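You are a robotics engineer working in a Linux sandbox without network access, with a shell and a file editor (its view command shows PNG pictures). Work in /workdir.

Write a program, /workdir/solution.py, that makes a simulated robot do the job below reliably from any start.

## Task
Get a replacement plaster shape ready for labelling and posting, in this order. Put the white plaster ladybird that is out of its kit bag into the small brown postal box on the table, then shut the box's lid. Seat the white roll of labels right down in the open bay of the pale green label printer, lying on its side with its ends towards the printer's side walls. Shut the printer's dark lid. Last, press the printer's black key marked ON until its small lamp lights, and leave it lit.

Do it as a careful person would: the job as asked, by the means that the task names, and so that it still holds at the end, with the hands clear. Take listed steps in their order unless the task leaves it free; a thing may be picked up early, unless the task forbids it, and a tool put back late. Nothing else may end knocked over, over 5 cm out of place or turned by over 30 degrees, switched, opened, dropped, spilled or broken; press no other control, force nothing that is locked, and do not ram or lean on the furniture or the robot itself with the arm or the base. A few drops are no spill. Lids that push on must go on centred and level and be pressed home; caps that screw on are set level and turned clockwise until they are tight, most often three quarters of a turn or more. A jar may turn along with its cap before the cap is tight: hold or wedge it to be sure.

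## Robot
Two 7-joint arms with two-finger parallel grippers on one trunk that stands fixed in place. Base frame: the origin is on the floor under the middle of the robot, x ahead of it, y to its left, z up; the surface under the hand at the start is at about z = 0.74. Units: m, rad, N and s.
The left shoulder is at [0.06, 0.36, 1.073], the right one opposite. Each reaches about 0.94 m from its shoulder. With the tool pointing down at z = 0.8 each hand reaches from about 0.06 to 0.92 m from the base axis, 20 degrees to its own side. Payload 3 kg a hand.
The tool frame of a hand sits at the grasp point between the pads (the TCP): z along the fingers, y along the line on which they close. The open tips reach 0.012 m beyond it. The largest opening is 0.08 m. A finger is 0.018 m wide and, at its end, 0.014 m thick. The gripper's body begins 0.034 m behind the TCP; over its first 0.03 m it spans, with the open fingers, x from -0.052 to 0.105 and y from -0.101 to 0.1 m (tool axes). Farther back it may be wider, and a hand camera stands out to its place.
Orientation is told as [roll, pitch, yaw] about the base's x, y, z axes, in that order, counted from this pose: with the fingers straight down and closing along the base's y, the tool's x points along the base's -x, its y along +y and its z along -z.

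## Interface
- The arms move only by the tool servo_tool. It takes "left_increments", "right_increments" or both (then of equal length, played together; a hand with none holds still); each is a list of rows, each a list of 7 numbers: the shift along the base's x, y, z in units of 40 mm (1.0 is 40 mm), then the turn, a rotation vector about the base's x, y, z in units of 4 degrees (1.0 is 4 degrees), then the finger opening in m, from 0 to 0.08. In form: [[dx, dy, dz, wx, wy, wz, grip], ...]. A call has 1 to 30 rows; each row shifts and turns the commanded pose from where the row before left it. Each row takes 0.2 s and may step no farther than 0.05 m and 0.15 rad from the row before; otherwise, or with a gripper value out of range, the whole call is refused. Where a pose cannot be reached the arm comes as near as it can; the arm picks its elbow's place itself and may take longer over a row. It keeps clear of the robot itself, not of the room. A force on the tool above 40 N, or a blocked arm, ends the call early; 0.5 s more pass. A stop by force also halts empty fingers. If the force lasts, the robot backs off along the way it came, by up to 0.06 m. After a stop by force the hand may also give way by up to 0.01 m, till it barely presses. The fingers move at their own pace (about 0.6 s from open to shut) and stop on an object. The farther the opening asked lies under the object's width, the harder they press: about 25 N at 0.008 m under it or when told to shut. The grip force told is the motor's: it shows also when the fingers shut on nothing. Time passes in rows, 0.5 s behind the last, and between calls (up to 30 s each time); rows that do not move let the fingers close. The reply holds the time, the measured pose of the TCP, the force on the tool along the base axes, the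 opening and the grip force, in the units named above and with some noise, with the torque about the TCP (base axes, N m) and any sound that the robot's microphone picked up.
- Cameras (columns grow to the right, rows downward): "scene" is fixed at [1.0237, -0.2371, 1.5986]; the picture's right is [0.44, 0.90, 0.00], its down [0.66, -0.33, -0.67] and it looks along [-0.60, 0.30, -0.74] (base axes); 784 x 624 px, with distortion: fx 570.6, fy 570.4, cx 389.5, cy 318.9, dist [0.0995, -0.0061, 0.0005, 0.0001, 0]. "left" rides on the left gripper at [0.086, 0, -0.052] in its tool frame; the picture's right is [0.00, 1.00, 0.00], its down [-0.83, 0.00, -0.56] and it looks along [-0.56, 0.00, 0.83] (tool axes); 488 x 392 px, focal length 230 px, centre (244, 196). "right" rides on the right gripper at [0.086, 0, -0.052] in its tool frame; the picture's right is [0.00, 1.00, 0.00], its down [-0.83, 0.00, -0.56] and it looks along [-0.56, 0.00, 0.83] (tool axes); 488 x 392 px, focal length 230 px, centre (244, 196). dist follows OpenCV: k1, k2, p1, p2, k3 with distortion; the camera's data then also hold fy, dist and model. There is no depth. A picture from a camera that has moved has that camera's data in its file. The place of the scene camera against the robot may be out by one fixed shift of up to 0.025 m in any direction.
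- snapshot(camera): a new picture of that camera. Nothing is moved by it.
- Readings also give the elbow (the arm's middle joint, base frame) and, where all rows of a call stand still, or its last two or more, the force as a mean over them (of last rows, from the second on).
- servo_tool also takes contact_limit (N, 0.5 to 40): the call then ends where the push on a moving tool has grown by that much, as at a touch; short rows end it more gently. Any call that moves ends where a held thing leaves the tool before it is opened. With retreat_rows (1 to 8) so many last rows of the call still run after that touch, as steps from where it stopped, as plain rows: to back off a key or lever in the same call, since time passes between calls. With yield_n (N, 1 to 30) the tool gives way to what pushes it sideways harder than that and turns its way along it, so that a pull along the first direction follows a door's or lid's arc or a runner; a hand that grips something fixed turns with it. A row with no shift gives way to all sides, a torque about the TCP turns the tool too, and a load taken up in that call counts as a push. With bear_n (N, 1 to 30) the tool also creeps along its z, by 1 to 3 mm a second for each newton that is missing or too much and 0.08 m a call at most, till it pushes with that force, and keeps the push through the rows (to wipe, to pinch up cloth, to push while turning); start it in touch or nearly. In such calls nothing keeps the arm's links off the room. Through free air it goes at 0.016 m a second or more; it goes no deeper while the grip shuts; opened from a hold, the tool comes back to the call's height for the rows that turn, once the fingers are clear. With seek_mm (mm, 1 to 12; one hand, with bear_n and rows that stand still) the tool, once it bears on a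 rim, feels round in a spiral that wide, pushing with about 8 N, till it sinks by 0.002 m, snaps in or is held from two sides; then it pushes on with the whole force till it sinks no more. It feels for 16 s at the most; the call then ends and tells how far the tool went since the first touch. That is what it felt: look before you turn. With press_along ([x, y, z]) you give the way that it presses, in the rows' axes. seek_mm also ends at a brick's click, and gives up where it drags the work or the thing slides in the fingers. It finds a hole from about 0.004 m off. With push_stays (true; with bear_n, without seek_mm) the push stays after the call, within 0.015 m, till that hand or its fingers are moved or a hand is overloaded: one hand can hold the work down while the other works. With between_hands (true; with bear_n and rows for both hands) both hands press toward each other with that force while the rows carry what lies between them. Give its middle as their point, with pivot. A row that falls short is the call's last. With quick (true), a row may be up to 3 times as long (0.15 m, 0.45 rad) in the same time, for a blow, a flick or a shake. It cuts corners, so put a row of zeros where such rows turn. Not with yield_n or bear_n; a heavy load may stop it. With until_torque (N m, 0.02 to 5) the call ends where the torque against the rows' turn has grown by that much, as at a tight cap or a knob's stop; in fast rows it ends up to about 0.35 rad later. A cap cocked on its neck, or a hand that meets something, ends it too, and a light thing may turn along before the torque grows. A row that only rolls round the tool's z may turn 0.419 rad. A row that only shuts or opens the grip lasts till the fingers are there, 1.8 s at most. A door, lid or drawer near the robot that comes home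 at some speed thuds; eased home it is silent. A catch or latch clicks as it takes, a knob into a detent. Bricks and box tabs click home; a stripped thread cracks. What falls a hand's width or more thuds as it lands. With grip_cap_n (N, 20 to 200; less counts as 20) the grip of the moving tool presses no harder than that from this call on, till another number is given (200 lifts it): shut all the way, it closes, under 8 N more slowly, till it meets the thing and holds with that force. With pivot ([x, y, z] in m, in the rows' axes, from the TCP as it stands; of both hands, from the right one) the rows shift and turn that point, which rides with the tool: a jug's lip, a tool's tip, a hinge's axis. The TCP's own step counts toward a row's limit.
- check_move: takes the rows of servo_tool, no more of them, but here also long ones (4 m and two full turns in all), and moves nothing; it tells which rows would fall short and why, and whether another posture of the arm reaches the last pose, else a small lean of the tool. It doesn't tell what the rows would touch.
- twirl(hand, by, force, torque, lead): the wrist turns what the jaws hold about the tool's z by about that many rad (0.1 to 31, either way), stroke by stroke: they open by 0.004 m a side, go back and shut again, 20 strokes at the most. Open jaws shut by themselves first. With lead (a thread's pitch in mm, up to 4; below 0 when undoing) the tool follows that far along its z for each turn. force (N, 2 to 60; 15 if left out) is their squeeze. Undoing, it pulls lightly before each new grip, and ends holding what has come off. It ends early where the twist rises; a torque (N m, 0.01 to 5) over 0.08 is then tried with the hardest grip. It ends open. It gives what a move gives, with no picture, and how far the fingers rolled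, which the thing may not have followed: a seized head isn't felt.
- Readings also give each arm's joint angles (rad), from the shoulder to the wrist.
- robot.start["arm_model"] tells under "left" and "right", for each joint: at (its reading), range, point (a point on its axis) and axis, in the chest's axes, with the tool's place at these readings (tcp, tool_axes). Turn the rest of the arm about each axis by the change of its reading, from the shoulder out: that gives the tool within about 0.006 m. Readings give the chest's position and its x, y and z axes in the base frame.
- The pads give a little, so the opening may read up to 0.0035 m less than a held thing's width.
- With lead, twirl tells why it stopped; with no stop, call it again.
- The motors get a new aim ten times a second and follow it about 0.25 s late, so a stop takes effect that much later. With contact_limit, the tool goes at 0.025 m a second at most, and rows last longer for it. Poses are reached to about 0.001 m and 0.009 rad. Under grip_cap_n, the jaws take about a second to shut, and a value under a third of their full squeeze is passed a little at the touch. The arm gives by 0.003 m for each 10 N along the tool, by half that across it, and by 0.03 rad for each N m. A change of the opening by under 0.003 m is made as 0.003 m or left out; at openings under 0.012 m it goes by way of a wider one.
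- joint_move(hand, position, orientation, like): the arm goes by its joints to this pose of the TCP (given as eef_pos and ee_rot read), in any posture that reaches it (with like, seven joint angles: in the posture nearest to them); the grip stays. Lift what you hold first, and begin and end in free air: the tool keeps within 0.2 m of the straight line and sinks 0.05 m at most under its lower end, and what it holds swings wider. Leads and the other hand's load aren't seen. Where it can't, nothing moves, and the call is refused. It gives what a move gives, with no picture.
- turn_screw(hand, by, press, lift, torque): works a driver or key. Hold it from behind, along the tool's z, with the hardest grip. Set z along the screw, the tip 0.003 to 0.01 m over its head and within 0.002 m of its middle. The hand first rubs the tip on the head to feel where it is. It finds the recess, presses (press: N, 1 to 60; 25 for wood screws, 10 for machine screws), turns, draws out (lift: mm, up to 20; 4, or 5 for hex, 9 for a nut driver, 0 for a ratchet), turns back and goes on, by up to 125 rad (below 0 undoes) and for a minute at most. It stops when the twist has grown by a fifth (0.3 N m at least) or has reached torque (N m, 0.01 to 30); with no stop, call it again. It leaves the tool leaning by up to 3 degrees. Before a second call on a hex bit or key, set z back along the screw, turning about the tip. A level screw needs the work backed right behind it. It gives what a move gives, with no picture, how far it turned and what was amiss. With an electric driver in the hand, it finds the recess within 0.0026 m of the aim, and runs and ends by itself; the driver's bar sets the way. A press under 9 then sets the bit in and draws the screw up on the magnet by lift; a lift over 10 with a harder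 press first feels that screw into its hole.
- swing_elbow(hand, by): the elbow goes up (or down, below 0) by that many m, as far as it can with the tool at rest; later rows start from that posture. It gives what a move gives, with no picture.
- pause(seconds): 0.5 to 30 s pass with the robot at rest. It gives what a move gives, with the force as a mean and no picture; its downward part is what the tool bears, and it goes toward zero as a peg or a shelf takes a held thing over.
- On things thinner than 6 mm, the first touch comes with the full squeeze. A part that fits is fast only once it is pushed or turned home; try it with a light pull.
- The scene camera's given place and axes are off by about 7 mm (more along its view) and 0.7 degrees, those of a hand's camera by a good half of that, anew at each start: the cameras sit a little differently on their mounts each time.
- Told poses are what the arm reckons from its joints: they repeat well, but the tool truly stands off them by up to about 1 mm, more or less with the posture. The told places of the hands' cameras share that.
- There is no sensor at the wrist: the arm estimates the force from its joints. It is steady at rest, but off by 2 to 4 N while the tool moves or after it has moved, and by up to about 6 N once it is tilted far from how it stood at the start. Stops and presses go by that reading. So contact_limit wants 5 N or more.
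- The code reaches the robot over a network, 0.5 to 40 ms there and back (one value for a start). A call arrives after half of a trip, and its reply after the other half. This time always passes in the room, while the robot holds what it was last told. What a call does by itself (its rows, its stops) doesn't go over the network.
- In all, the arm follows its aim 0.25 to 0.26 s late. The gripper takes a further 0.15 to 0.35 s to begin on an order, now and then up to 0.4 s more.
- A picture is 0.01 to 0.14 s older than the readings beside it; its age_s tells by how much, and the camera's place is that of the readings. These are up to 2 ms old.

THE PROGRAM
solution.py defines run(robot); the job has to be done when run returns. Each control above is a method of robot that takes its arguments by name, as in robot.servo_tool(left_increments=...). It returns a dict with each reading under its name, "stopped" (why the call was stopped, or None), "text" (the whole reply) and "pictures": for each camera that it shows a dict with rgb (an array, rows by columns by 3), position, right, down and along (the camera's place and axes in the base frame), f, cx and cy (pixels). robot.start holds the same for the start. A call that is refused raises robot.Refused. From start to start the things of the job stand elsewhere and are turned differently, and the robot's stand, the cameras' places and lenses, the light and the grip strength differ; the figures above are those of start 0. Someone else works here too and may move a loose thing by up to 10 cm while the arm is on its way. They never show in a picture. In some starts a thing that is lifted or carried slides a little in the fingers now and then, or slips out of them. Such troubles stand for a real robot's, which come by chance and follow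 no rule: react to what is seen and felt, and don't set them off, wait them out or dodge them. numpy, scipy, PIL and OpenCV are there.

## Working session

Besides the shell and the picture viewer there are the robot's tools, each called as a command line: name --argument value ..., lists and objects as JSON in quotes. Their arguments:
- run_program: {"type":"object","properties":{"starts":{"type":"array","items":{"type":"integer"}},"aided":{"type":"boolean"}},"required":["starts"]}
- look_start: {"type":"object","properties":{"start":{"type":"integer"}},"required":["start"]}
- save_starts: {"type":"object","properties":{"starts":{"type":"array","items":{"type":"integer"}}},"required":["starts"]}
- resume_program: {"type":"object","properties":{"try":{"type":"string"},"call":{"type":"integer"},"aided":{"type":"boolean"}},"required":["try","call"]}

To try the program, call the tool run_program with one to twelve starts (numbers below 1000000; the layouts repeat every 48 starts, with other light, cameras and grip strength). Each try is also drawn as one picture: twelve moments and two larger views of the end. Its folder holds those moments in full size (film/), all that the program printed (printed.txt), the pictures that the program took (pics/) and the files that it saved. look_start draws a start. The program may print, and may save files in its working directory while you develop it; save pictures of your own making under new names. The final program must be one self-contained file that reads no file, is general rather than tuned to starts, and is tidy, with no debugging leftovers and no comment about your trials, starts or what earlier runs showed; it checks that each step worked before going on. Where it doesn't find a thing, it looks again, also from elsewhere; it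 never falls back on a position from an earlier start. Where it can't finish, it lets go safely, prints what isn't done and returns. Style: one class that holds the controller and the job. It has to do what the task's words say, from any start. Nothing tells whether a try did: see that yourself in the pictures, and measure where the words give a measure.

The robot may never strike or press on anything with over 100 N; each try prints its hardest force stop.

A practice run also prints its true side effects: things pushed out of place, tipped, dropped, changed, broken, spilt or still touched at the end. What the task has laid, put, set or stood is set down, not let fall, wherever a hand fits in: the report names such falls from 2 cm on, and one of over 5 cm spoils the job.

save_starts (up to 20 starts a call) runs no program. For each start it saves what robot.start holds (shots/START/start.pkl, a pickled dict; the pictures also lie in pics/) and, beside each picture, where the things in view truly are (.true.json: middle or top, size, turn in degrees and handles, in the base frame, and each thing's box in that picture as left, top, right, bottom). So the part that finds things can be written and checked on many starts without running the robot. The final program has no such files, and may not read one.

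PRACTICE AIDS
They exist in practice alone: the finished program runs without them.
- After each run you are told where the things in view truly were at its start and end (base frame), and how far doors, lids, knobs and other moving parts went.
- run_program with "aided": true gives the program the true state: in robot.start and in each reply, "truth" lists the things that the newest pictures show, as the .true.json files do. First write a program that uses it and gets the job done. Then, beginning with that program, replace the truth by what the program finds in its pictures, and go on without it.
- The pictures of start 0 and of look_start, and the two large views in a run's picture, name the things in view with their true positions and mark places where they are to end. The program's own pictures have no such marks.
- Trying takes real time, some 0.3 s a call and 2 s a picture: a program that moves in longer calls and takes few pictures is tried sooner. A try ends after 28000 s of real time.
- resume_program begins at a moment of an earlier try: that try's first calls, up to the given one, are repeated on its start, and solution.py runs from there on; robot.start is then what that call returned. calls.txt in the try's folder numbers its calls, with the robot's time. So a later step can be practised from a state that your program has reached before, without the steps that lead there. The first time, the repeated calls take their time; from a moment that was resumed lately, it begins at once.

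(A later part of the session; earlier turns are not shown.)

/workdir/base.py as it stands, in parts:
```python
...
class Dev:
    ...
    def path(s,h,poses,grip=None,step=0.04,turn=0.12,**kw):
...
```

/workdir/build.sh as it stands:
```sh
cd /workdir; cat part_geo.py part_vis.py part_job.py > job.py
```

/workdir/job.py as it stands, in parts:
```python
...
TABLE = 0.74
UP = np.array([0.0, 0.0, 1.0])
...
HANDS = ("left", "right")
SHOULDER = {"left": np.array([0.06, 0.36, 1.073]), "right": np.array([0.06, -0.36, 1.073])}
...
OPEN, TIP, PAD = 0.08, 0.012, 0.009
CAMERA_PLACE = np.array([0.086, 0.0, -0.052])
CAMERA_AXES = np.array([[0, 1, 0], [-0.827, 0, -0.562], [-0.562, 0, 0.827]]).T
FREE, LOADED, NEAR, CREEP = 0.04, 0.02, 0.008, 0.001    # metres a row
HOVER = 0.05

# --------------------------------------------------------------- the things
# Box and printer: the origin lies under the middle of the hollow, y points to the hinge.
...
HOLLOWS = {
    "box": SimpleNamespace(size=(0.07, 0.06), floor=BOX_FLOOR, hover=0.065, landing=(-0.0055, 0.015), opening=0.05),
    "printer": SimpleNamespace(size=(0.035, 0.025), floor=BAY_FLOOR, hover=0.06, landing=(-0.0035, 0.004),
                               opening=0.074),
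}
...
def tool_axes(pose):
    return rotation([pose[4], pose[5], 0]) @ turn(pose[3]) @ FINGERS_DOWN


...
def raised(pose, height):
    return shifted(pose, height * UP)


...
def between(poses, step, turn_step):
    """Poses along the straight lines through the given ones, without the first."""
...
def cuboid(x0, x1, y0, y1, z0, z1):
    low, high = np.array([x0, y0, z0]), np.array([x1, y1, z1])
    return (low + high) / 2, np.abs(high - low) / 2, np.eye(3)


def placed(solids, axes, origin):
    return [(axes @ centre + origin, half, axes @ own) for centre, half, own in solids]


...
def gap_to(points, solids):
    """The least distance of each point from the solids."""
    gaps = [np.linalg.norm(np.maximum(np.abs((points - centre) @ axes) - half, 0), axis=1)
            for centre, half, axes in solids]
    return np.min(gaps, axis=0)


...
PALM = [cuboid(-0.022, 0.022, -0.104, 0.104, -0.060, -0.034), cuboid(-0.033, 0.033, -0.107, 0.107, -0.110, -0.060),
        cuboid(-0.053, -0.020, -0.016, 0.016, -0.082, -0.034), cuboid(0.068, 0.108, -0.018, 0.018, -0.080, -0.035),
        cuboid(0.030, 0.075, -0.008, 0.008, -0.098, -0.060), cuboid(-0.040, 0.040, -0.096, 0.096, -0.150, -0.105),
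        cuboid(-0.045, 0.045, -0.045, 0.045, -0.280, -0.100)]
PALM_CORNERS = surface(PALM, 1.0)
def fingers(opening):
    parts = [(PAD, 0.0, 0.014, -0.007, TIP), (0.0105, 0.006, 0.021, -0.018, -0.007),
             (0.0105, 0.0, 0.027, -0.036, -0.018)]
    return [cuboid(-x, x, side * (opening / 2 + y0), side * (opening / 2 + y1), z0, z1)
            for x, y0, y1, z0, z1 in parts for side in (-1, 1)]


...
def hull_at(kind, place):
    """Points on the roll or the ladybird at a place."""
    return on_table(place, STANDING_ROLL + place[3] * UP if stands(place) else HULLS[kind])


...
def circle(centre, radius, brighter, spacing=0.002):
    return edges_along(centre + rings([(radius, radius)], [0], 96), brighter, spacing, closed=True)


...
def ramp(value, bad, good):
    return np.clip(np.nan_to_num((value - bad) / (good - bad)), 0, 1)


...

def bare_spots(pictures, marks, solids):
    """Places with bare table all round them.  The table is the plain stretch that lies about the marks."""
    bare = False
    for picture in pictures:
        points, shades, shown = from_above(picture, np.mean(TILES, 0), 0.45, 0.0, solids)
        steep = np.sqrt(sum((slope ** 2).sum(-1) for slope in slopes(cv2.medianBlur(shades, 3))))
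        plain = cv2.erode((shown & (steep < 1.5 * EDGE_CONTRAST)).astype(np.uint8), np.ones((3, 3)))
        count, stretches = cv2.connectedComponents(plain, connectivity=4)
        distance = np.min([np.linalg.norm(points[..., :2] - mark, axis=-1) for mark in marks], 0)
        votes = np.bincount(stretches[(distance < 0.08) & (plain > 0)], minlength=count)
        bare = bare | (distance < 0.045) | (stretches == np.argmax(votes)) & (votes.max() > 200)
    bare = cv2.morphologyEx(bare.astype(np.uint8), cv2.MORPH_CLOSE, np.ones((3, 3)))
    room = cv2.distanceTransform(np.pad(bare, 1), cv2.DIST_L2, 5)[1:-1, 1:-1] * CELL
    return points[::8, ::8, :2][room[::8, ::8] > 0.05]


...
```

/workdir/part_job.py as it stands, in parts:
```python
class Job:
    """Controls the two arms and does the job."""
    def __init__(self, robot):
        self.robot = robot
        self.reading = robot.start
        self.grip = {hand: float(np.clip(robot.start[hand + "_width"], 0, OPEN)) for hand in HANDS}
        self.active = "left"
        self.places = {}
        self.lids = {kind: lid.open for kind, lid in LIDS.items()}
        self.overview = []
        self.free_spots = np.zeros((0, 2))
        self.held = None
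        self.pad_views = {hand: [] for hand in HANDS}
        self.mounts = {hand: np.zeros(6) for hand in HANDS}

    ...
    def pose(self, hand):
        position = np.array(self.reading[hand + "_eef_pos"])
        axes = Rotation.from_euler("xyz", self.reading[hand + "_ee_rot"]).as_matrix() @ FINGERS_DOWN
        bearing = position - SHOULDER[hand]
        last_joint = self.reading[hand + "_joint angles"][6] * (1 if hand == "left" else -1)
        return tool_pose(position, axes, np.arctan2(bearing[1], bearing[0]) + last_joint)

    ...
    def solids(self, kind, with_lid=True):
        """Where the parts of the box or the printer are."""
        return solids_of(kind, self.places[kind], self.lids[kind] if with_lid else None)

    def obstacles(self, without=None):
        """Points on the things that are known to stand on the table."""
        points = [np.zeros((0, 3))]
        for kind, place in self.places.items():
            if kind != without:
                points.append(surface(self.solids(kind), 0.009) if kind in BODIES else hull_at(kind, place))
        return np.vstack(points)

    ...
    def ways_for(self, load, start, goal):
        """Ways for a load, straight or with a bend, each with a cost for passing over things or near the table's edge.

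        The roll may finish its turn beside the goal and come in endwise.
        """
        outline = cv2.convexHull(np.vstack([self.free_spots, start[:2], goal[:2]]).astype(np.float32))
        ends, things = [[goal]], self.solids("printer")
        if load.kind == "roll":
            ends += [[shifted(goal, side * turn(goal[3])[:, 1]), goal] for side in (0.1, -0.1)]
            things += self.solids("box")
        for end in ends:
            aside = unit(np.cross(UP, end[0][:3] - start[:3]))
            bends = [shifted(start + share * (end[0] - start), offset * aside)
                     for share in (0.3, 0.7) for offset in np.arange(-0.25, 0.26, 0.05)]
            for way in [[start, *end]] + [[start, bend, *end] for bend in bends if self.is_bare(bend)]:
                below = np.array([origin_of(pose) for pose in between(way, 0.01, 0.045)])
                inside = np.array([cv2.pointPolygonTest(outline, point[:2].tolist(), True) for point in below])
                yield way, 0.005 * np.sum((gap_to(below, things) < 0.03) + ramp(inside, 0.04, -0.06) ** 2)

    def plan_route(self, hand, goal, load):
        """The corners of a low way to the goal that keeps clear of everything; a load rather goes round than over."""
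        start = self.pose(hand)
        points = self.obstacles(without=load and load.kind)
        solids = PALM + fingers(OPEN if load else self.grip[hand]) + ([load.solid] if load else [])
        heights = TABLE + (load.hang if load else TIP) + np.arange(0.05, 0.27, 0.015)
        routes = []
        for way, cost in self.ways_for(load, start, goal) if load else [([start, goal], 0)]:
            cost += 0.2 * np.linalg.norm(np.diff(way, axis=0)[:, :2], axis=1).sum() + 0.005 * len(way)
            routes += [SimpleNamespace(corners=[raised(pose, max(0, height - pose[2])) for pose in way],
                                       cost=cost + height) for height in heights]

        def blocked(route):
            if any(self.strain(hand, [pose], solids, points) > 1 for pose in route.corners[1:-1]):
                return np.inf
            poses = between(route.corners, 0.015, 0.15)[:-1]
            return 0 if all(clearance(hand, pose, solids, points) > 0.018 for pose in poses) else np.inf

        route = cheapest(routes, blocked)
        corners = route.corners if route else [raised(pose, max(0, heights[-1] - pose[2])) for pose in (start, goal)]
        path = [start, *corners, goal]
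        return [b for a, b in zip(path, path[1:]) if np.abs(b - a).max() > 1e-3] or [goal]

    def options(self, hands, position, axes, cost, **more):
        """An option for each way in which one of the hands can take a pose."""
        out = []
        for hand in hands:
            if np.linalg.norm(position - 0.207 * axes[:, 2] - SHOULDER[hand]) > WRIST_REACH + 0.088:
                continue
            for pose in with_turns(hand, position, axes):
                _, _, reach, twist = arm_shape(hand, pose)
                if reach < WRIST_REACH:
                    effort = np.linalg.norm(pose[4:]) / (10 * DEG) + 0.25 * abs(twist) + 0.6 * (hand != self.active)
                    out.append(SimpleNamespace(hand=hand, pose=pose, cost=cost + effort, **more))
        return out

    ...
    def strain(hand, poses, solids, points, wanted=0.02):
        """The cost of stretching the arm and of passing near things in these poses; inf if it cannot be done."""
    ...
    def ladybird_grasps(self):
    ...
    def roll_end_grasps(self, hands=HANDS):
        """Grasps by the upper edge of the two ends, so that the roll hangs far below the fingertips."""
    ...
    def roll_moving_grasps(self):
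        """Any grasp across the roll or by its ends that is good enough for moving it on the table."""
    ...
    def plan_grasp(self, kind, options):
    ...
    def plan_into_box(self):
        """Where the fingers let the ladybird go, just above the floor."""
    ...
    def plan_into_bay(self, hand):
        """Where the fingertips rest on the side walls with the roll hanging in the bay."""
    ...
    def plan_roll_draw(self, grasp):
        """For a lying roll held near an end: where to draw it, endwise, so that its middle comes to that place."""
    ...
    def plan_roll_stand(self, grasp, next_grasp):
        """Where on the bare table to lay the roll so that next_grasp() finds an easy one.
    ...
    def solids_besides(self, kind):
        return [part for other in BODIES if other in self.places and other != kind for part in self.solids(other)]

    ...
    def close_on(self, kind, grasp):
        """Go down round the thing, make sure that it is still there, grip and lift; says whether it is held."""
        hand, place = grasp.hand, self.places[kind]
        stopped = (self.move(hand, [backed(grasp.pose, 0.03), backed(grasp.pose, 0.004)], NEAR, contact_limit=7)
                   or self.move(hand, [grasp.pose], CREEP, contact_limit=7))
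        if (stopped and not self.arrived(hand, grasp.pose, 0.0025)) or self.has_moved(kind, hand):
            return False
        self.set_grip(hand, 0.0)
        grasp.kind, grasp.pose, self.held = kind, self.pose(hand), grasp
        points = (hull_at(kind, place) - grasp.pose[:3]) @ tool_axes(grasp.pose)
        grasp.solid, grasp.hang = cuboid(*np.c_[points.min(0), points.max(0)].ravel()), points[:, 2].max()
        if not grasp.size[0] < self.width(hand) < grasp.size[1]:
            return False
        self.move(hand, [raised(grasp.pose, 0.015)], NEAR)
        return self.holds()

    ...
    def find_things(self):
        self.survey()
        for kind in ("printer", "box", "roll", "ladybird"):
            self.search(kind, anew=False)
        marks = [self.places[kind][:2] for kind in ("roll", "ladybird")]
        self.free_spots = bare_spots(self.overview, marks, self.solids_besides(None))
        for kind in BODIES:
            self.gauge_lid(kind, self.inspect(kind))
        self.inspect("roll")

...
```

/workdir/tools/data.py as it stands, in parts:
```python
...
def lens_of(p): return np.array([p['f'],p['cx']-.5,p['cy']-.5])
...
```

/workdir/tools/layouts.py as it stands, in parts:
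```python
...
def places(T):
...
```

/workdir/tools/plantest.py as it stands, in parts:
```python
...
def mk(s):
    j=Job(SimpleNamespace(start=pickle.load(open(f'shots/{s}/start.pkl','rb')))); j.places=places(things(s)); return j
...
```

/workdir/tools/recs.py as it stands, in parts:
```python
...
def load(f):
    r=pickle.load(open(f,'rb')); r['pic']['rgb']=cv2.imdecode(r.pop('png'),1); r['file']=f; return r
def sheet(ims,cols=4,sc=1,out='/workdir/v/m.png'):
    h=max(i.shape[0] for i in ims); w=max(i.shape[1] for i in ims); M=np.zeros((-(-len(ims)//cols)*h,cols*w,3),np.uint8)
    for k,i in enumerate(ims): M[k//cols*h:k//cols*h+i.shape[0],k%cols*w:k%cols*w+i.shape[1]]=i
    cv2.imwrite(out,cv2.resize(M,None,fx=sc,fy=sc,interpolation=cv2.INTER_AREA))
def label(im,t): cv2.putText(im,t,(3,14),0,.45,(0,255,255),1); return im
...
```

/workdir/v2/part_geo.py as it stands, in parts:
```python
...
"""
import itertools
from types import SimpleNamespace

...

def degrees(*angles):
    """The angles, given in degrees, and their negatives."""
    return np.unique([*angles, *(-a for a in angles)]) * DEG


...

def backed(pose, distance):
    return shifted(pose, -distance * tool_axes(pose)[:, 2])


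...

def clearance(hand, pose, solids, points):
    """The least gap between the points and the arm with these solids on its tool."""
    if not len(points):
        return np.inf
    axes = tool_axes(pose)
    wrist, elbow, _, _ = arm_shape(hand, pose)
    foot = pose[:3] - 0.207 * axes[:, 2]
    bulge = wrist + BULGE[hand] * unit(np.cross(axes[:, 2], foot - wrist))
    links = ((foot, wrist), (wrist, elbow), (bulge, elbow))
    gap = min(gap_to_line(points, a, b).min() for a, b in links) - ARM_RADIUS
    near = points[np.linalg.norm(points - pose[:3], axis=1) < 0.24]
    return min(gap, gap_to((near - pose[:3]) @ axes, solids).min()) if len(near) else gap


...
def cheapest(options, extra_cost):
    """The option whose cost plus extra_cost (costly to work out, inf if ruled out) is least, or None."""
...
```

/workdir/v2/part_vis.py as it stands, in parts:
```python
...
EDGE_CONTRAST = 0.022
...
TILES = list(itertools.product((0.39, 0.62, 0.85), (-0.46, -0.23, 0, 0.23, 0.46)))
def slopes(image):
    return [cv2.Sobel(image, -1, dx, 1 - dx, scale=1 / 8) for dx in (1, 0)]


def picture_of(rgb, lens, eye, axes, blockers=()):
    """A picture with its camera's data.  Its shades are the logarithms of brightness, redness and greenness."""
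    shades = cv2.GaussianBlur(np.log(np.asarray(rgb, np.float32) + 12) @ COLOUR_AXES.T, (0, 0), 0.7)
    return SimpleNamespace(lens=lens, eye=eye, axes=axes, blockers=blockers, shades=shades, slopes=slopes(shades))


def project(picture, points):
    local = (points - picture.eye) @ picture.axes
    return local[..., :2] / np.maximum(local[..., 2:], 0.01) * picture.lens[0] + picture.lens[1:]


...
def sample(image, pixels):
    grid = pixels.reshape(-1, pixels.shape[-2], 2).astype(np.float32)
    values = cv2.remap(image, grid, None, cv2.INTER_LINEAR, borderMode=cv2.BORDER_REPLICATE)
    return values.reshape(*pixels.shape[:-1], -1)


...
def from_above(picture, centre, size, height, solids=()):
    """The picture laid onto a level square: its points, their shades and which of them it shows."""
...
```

View /workdir/v/ver031.png

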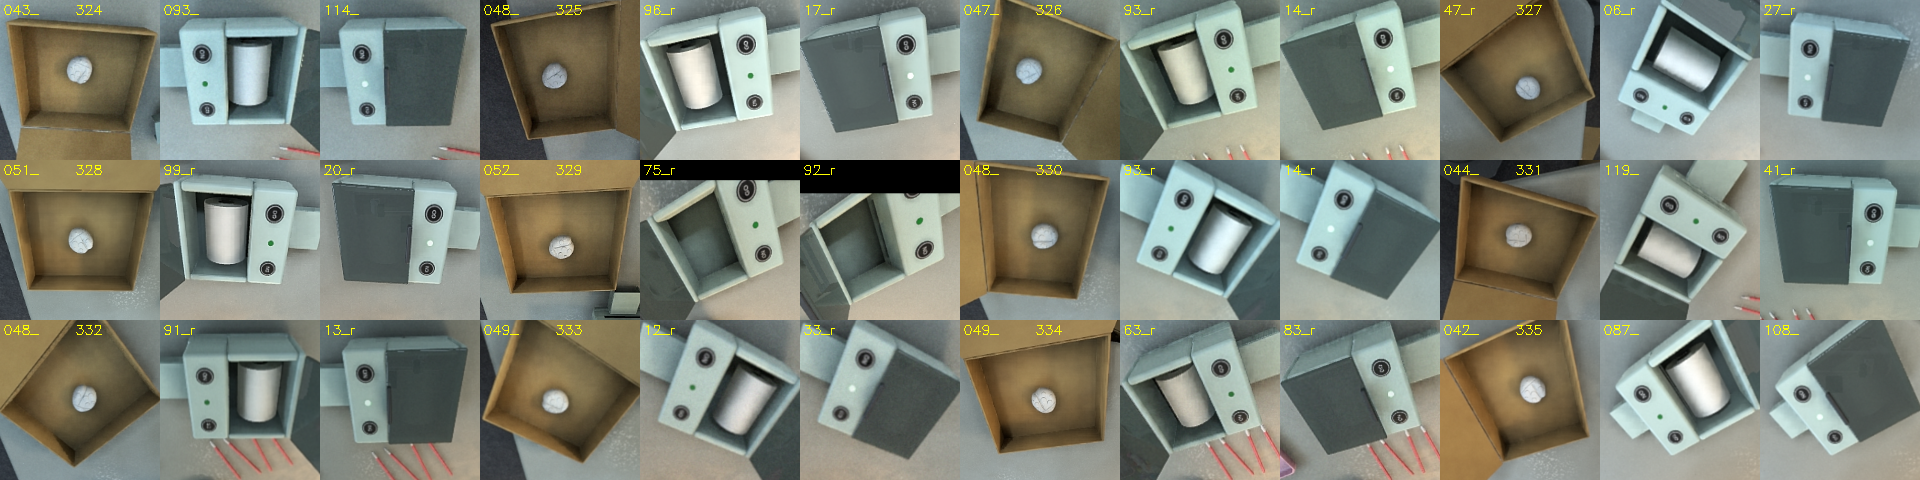

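View /workdir/v/m.png

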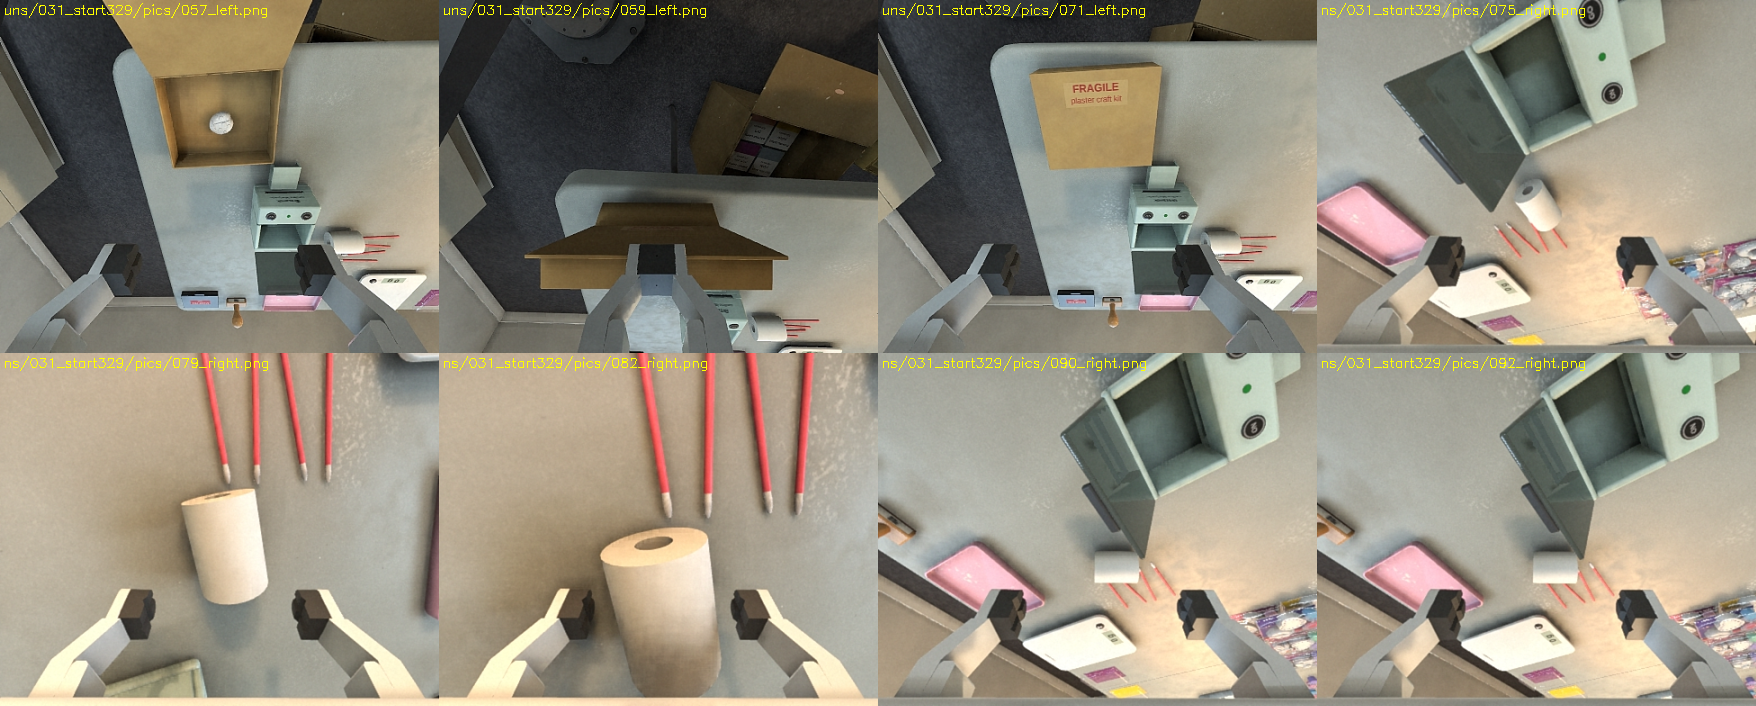

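```bash
cd /workdir && export OMP_NUM_THREADS=1 OPENBLAS_NUM_THREADS=1 && grep -n "def from_above" -A14 part_vis.py; grep -n "def ramp" -A4 part_*.py; grep -n "^TILES" part_vis.py; cat > tools/baremap.py <<'E'
import sys,json; sys.path[:0]=['/workdir','/workdir/tools']
from plantest import *
def overview(d):
    out=[]
    for f in [f for f in sorted(glob.glob(d+'/pics/*.png')) if not f.split('/')[-1].startswith('000')][:4]:
        c=json.load(open(f[:-4]+'.json')); A=np.column_stack([c['right'],c['down'],c['along']]); T=A@CAMERA_AXES.T; pos=np.array(c['position'])-T@CAMERA_PLACE
        out.append(picture_of(cv2.imread(f)[...,::-1].copy(),lens_of(c),np.array(c['position']),A,placed(PALM[:1]+fingers(OPEN),T,pos))); out[-1].bgr=cv2.imread(f)
    return out
DIRS={int(d.split('start')[1])%48:d for d in sorted(glob.glob('runs/027_*')+glob.glob('runs/028_*')+glob.glob('runs/029_*')+glob.glob('runs/031_*'))}
def do(s):
    j=mk(s); O=overview(DIRS[s]); solids=j.solids_besides(None); marks=[j.places[k][:2] for k in ('roll','ladybird')]; bare=False; seen=False; im=0
    for picture in O:
        points,shades,shown=from_above(picture,np.mean(TILES,0),.45,0.,solids)
        steep=np.sqrt(sum((slope**2).sum(-1) for slope in slopes(cv2.medianBlur(shades,3))))
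        plain=cv2.erode((shown&(steep<1.5*EDGE_CONTRAST)).astype(np.uint8),np.ones((3,3)))
        count,stretches=cv2.connectedComponents(plain,connectivity=4)
        distance=np.min([np.linalg.norm(points[...,:2]-m,axis=-1) for m in marks],0)
        votes=np.bincount(stretches[(distance<.08)&(plain>0)],minlength=count)
        bare=bare|(distance<.045)|(stretches==np.argmax(votes))&(votes.max()>200); seen=seen|shown
        im=np.where(shown[...,None],sample(picture.bgr,project(picture,points)),im)
    im=im*.7; bare=cv2.morphologyEx(bare.astype(np.uint8),cv2.MORPH_CLOSE,np.ones((3,3)))>0; im[bare]=im[bare]*.5+[0,70,0]
    return label(np.ascontiguousarray(im.astype(np.uint8)),str(s))
if __name__=='__main__': sheet([do(int(a)) for a in sys.argv[1:]],6)
E
python3 tools/baremap.py 5 7 8 11 14 18 26 34 39 41 45 46
```

```text
185:def from_above(picture, centre, size, height, solids=()):
186-    """The picture laid onto a level square: its points, their shades and which of them it shows."""
187-    line = np.arange(-round(size / CELL), round(size / CELL) + 1) * CELL
188-    points = np.stack(np.meshgrid(centre[0] + line, centre[1] + line, [TABLE + height]), -1)[:, :, 0]
189-    shown = shows(picture, points.reshape(-1, 3), solids).reshape(points.shape[:2])
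190-    blur = 0.35 * CELL * picture.lens[0] / (picture.eye[2] - TABLE - height)
191-    return points, sample(cv2.GaussianBlur(picture.shades, (0, 0), blur), project(picture, points)), shown
192-
193-
194-def silhouette(picture, kind, place, floor=0.0):
195-    """The outline that the roll or the ladybird has for this camera, in the thing's own frame."""
196-    hull = HULLS[kind] + floor * UP
197-    pixels = project(picture, on_table(place, hull)).astype(np.float32)
198-    return edges_along(hull[cv2.convexHull(pixels, clockwise=True, returnPoints=False)[:, 0]], 1, 0.0025, closed=True)
199-
part_vis.py:247:def ramp(value, bad, good):
part_vis.py-248-    return np.clip(np.nan_to_num((value - bad) / (good - bad)), 0, 1)
part_vis.py-249-
part_vis.py-250-
part_vis.py-251-def looks(picture, points, solids):
75:TILES = list(itertools.product((0.39, 0.62, 0.85), (-0.46, -0.23, 0, 0.23, 0.46)))
```

View /workdir/v/m.png

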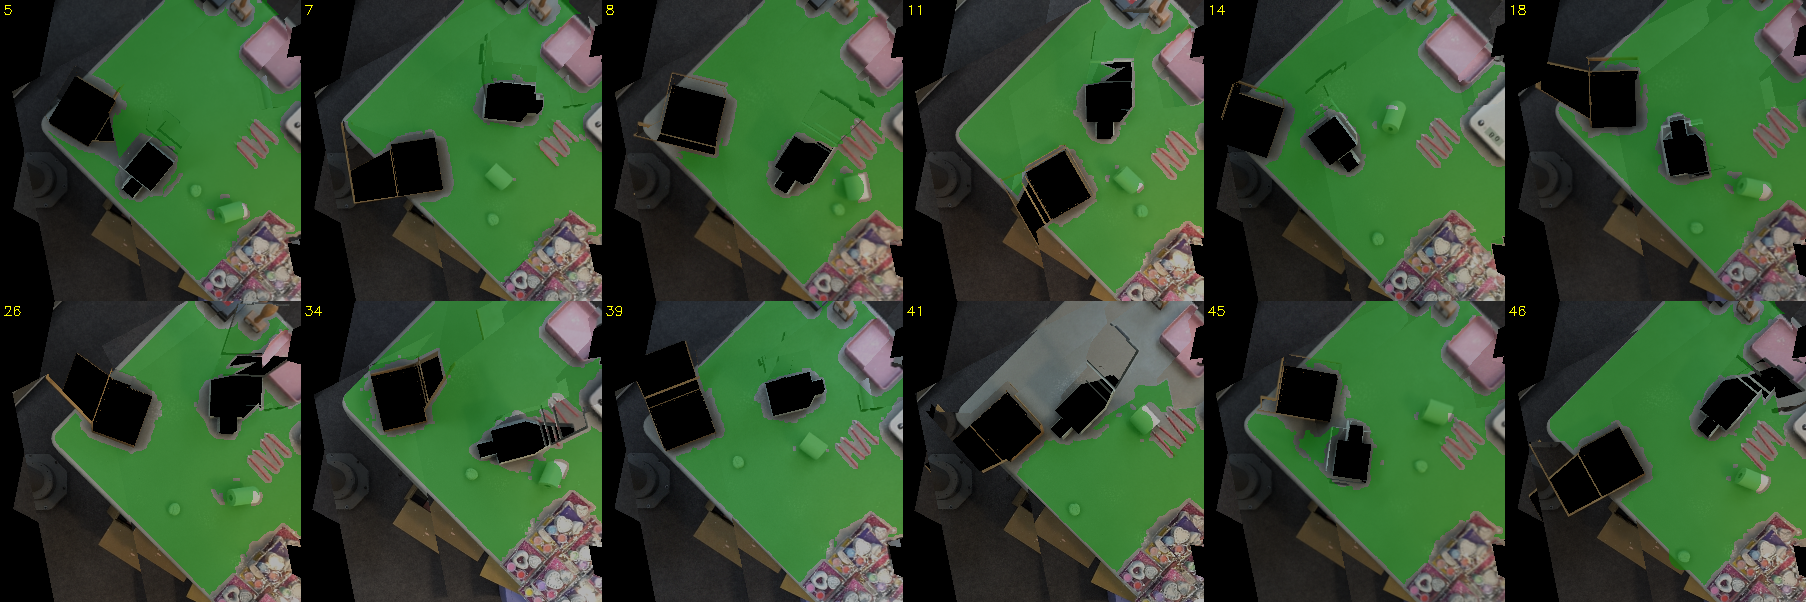

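```bash
cd /workdir && export OMP_NUM_THREADS=1 OPENBLAS_NUM_THREADS=1 && mkdir -p v3 && cp part_*.py v3/ && python3 - <<'E'
def edit(f,pairs):
    s=open(f).read()
    for a,b in pairs:
        assert s.count(a)==1,a
        s=s.replace(a,b)
    open(f,'w').write(s)
edit('part_vis.py',[('''def bare_spots(pictures, marks, solids):
    """Places with bare table all round them.  The table is the plain stretch that lies about the marks."""
''','''def table_map(pictures, marks, solids):
    """Places with bare table all round them, and points over whatever else was not seen to be bare.

    The table is the plain stretch that lies about the marks.
    """
'''),('''    return points[::8, ::8, :2][room[::8, ::8] > 0.05]
''','''    clutter = points[::5, ::5][((bare == 0) & (distance > 0.07))[::5, ::5]] + CLUTTER_HEIGHT * UP
    return points[::8, ::8, :2][room[::8, ::8] > 0.05], clutter[gap_to(clutter, solids) > 0.03]
''')])
edit('part_geo.py',[('''HOVER = 0.05
''','''HOVER = 0.05
CLUTTER_HEIGHT = 0.03
''')])
edit('part_job.py',[('''        self.free_spots = np.zeros((0, 2))
''','''        self.free_spots, self.clutter = np.zeros((0, 2)), np.zeros((0, 3))
'''),('''        self.free_spots = bare_spots(self.overview''','''        self.free_spots, self.clutter = table_map(self.overview'''),
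('''        """The corners of a low way to the goal that keeps clear of everything; a load rather goes round than over."""
''','''        """The corners of a low way to the goal that keeps clear of everything.

        A load rather goes round things than over them, and stays just above the table
        where a fall could take it out of reach.
        """
'''),('''        heights = TABLE + (load.hang if load else TIP) + np.arange(0.05, 0.27, 0.015)
        routes = []
        for way, cost in self.ways_for(load, start, goal) if load else [([start, goal], 0)]:
            cost += 0.2 * np.linalg.norm(np.diff(way, axis=0)[:, :2], axis=1).sum() + 0.005 * len(way)
            routes += [SimpleNamespace(corners=[raised(pose, max(0, height - pose[2])) for pose in way],
                                       cost=cost + height) for height in heights]
''','''        heights, ways = TABLE + TIP + np.arange(0.05, 0.27, 0.015), [([start, goal], 0)]
        if load:
            heights, ways = load.pose[2] + np.arange(0.02, 0.27, 0.015), self.ways_for(load, start, goal)
            points = np.vstack([points, self.clutter[np.linalg.norm(self.clutter[:, :2] - start[:2], axis=1) > 0.08]])
        routes = []
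        for (way, cost), height in itertools.product(ways, heights):
            corners = [raised(pose, max(0, height - pose[2])) for pose in way]
            cost += height + 0.2 * np.linalg.norm(np.diff(way, axis=0)[:, :2], axis=1).sum() + 0.005 * len(way)
            if load:
                path = np.array(between([start, *corners, goal], LOADED, 0.09))
                far = np.min([np.linalg.norm((path[:, :3] - SHOULDER[side])[:, :2], axis=1) for side in HANDS], 0)
                cost += 0.015 * ramp(far, 0.75, 0.85) @ ramp(path[:, 2] - heights[0], 0, 0.03)
            routes.append(SimpleNamespace(corners=corners, cost=cost))
'''),('''        grasp.solid, grasp.hang = cuboid(*np.c_[points.min(0), points.max(0)].ravel()), points[:, 2].max()
''','''        grasp.solid = cuboid(*np.c_[points.min(0), points.max(0)].ravel())
''')])
E
sh build.sh; grep -n "hang\b\|bare_spots" job.py; cat > tools/lowroutes.py <<'E'
"""All carries of a layout, with the table map from a real overview. argv: kind, then layouts"""
import sys; sys.path[:0]=['/workdir','/workdir/tools']
from baremap import *
import importlib.util
sp=importlib.util.spec_from_file_location('old','/workdir/cand_v3.py'); old=importlib.util.module_from_spec(sp); sp.loader.exec_module(old)
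def hold(j,g,kind):
    j.held=g; j.active=g.hand; g.kind=kind; points=(hull_at(kind,j.places[kind])-g.pose[:3])@tool_axes(g.pose)
    g.solid,g.hang=cuboid(*np.c_[points.min(0),points.max(0)].ravel()),points[:,2].max(); j.pose=lambda h: raised(g.pose,.015)
def carry(j,g,goal,s,kind):
    t=time.process_time(); r=j.plan_route(g.hand,goal,g); t=time.process_time()-t; out=[]
    im=np.zeros((200,200,3),np.uint8); px=lambda p:(int(100-p[1]*300),int(305-p[0]*300))
    for p in j.clutter: cv2.circle(im,px(p),1,(70,70,70),-1)
    for p in j.obstacles(): cv2.circle(im,px(p),0,(0,110,0),-1)
    for n,way in enumerate((old.Job.plan_route(j,g.hand,goal,g),r)):
        path=between([j.pose(0),*way],LOADED,.09); C=np.array([q[:3]+tool_axes(q)@g.solid[0] for q in path]); lift=np.array(path)[:,2]-g.pose[2]
        over=(gap_to(C*[1,1,0]+(TABLE+.005)*UP,j.solids('printer',False))<.03)&(np.linalg.norm(C[:,:2]-j.places['printer'][:2],axis=1)>.012)
        far=np.min([np.linalg.norm((C-SHOULDER[h])[:,:2],axis=1) for h in HANDS],0)
        low=min(q[2]+((hull_at(kind,j.places[kind])-g.pose[:3])@tool_axes(g.pose)@tool_axes(q)[2]).min() for q in path)-TABLE
        palm=min(q[2]+(PALM_CORNERS@tool_axes(q)[2]).min() for q in path)-TABLE
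        out+=[len(path),over.sum(),(ramp(far,.78,.85)*(lift>.036)).sum(),low*1e3,palm*1e3]
    for c,l in zip(C,lift): cv2.circle(im,px(c),1,(255,255,255) if l<.036 else (0,0,255),-1)
    return label(im,'%d %s f%.0f>%.0f n%d>%d'%(s,g.hand[0],out[2],out[7],out[0],out[5])),out+[t]
def do(a):
    s,kind=a; j=mk(s); j.free_spots,j.clutter=table_map(overview(DIRS[s]),[j.places[k][:2] for k in ('roll','ladybird')],j.solids_besides(None)); R=[]
    if kind=='ladybird':
        g=j.plan_grasp(kind,j.ladybird_grasps())
        if not g: return []
        hold(j,g,kind); return [carry(j,g,raised(j.plan_into_box().pose,HOLLOWS['box'].hover),s,kind)]
    del j.places['ladybird']; j.lids['box']=0
    ways=[w for w in (j.plan_into_bay(h) for h in HANDS) if w]; hands=[w.hand for w in ways if w.total<min(x.total for x in ways)+3]
    plan=lambda: j.plan_grasp('roll',j.roll_end_grasps(hands))
    if s==41: j.places['roll']=j.places['roll']+[.002,0,0]
    while not (g:=plan()):
        g=j.plan_grasp('roll',j.roll_moving_grasps()); hold(j,g,kind); st=j.plan_roll_draw(g)
        if not st: st=j.plan_roll_stand(g,plan); R.append(carry(j,g,raised(st.pose,.015),s,kind))
        j.places['roll']=st.place
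    hold(j,g,kind); return R+[carry(j,g,raised(j.plan_into_bay(g.hand).pose,HOLLOWS['printer'].hover),s,kind)]
if __name__=='__main__':
    with mp.Pool(2) as p: R=sum(p.map(do,[(s,sys.argv[1]) for s in list(map(int,sys.argv[2:])) or range(48)],1),[])
    sheet([r[0] for r in R],10,.9); A=np.array([r[1] for r in R]); print('rows over farhigh low palm | same new | time'); print(A.mean(0).round(1)); print(A.max(0).round(1)); print(A.min(0).round(1))
E
time python3 tools/lowroutes.py roll
```

```text
rows over farhigh low palm | same new | time
[ 29.6   3.6   1.7  29.7 100.6  29.    3.8   0.6  25.9  96.8   0.6]
[ 57.   12.   15.7  35.  121.   56.   12.    7.4  35.  121.    3.1]
[ 9.   0.   0.  15.  33.   7.   0.   0.  15.  33.   0.1]
real	1m8.922s
user	2m10.576s
sys	0m2.044s
```

View /workdir/v/m.png

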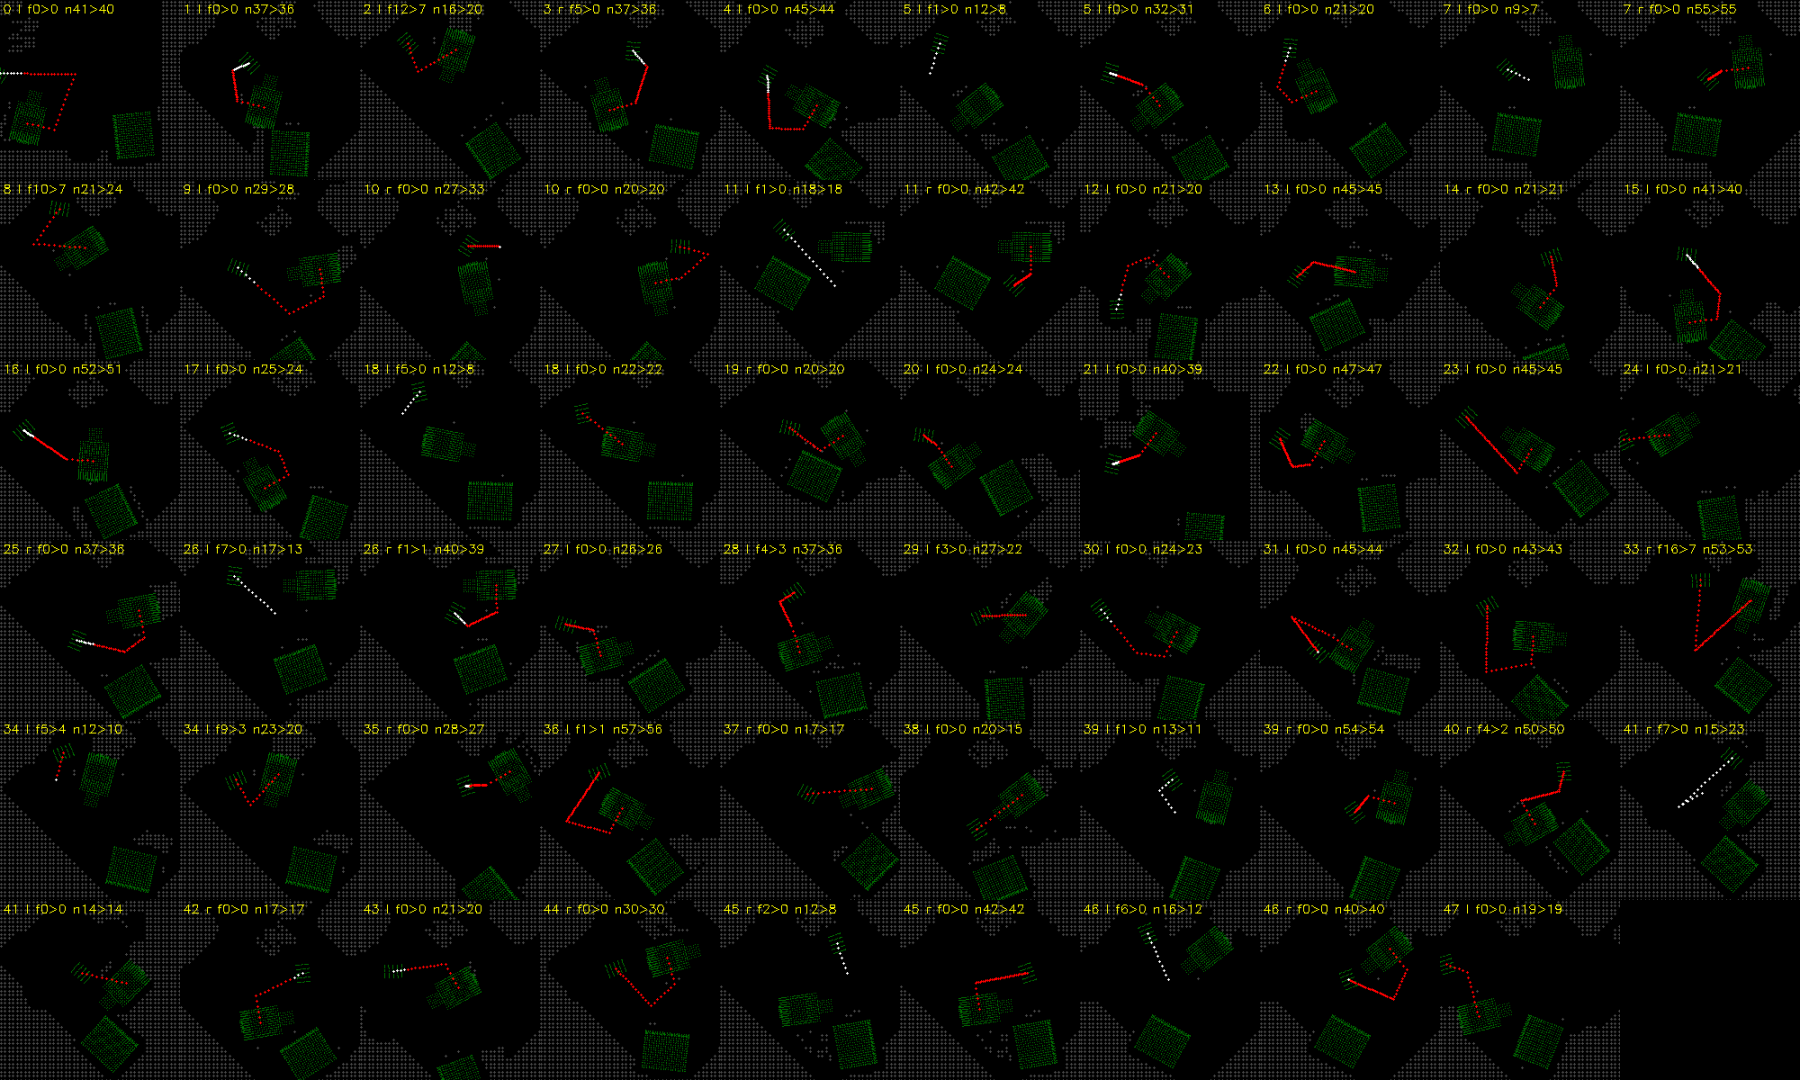

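```bash
cd /workdir && export OMP_NUM_THREADS=1 OPENBLAS_NUM_THREADS=1 && python3 - <<'E'
s=open('part_job.py').read()
a=s.index('    def plan_route(self, hand, goal, load):'); b=s.index('    def options(self, hands')
new='''    def routes_for(self, load, start, goal):
        """Routes for a load at all heights.  Where a fall could take it out of reach, it rather stays low."""
        heights = load.pose[2] + np.arange(0.02, 0.27, 0.015)
        for way, cost in self.ways_for(load, start, goal):
            leads = [[]]
            if len(way) > 2 and start[2] < heights[0] and remoteness(start) > 0:
                leads.append([raised(pose, heights[0] - pose[2]) for pose in way[:2]])
            for lead, height in itertools.product(leads, heights):
                corners = lead + [at_least(pose, height) for pose in way[bool(lead):]]
                path = np.array(between([start, *corners, goal], LOADED, 0.09))
                risk = 0.015 * remoteness(path) @ ramp(path[:, 2] - heights[0], 0, 0.03)
                yield SimpleNamespace(corners=corners, cost=cost + height + risk + 0.005 * len(corners))

    def plan_route(self, hand, goal, load):
        """The corners of a low way to the goal that keeps clear of everything."""
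        start = self.pose(hand)
        points = self.obstacles(without=load and load.kind)
        if load:
            solids, routes = PALM + fingers(OPEN) + [load.solid], self.routes_for(load, start, goal)
            points = np.vstack([points, self.clutter[np.linalg.norm(self.clutter[:, :2] - start[:2], axis=1) > 0.08]])
        else:
            solids = PALM + fingers(self.grip[hand])
            routes = [SimpleNamespace(corners=[at_least(start, height), at_least(goal, height)], cost=height)
                      for height in TABLE + TIP + np.arange(0.05, 0.27, 0.015)]

        @functools.lru_cache(None)
        def clear(leg):
            poses = between(np.array(leg), 0.015, 0.15)
            if leg[1][:2] == tuple(goal[:2]):
                poses.pop()
            elif self.strain(hand, poses[-1:], solids, points) > 1:
                return False
            return all(clearance(hand, pose, solids, points) > 0.018 for pose in poses[::-1])

        def blocked(route):
            corners = [tuple(pose) for pose in route.corners]
            return 0 if all(map(clear, zip(corners, corners[1:]))) else np.inf

        route = cheapest(routes, blocked)
        path = [start, *(route.corners if route else [at_least(pose, TABLE + 0.29) for pose in (start, goal)]), goal]
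        return [b for a, b in zip(path, path[1:]) if np.abs(b - a).max() > 1e-3] or [goal]

'''
s=s[:a]+new+s[b:]
x='''                yield way, 0.005 * np.sum((gap_to(below, things) < 0.03) + ramp(inside, 0.04, -0.06) ** 2)
'''
assert x in s
s=s.replace(x,'''                risk = 0.005 * np.sum((gap_to(below, things) < 0.03) + ramp(inside, 0.04, -0.06) ** 2)
                yield way, risk + 0.2 * np.linalg.norm(np.diff(way, axis=0)[:, :2], axis=1).sum()
''')
open('part_job.py','w').write(s)
s=open('part_geo.py').read()
s=s.replace('import itertools\n','import functools\nimport itertools\n',1)
s=s.replace('''def backed(pose, distance):''','''def at_least(pose, height):
    return raised(pose, max(0, height - pose[2]))


def backed(pose, distance):''',1)
s=s.replace('''def clearance(hand, pose, solids, points):''','''def remoteness(poses):
    """From 0 where the table below is well within reach of a hand to 1 near the end of both hands' reach."""
    distances = [np.linalg.norm(poses[..., :2] - SHOULDER[hand][:2], axis=-1) for hand in HANDS]
    return ramp(np.min(distances, 0), 0.75, 0.85)


def clearance(hand, pose, solids, points):''',1)
v=open('part_vis.py').read(); r='''def ramp(value, bad, good):
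    return np.clip(np.nan_to_num((value - bad) / (good - bad)), 0, 1)


'''
assert r in v; open('part_vis.py','w').write(v.replace(r,''))
s=s.replace('def degrees(*angles):',r+'def degrees(*angles):',1)
open('part_geo.py','w').write(s)
E
sh build.sh; time python3 tools/lowroutes.py roll; cp v/m.png v/low_roll.png; python3 tools/lowroutes.py ladybird
```

```text
rows over farhigh low palm | same new | time
[ 29.2   3.8   1.8  29.8 100.7  29.2   3.8   0.5  24.9  95.9   0.7]
[ 57.   12.   15.7  35.  121.   56.   12.    7.4  35.  121.    2.6]
[ 9.   0.   0.  15.  33.   7.   0.   0.  10.8 33.   0.1]
rows over farhigh low palm | same new | time
[35.9  0.9  0.9 33.  74.4 36.3  0.9  0.6 31.4 73.   0.6]
[57.  14.   7.6 35.  82.5 58.  14.   7.6 35.  82.5  1.9]
[12.   0.   0.  31.2 44.5 12.   0.   0.  16.2 43.1  0.1]
real	1m5.842s
user	2m6.531s
sys	0m1.883s
```

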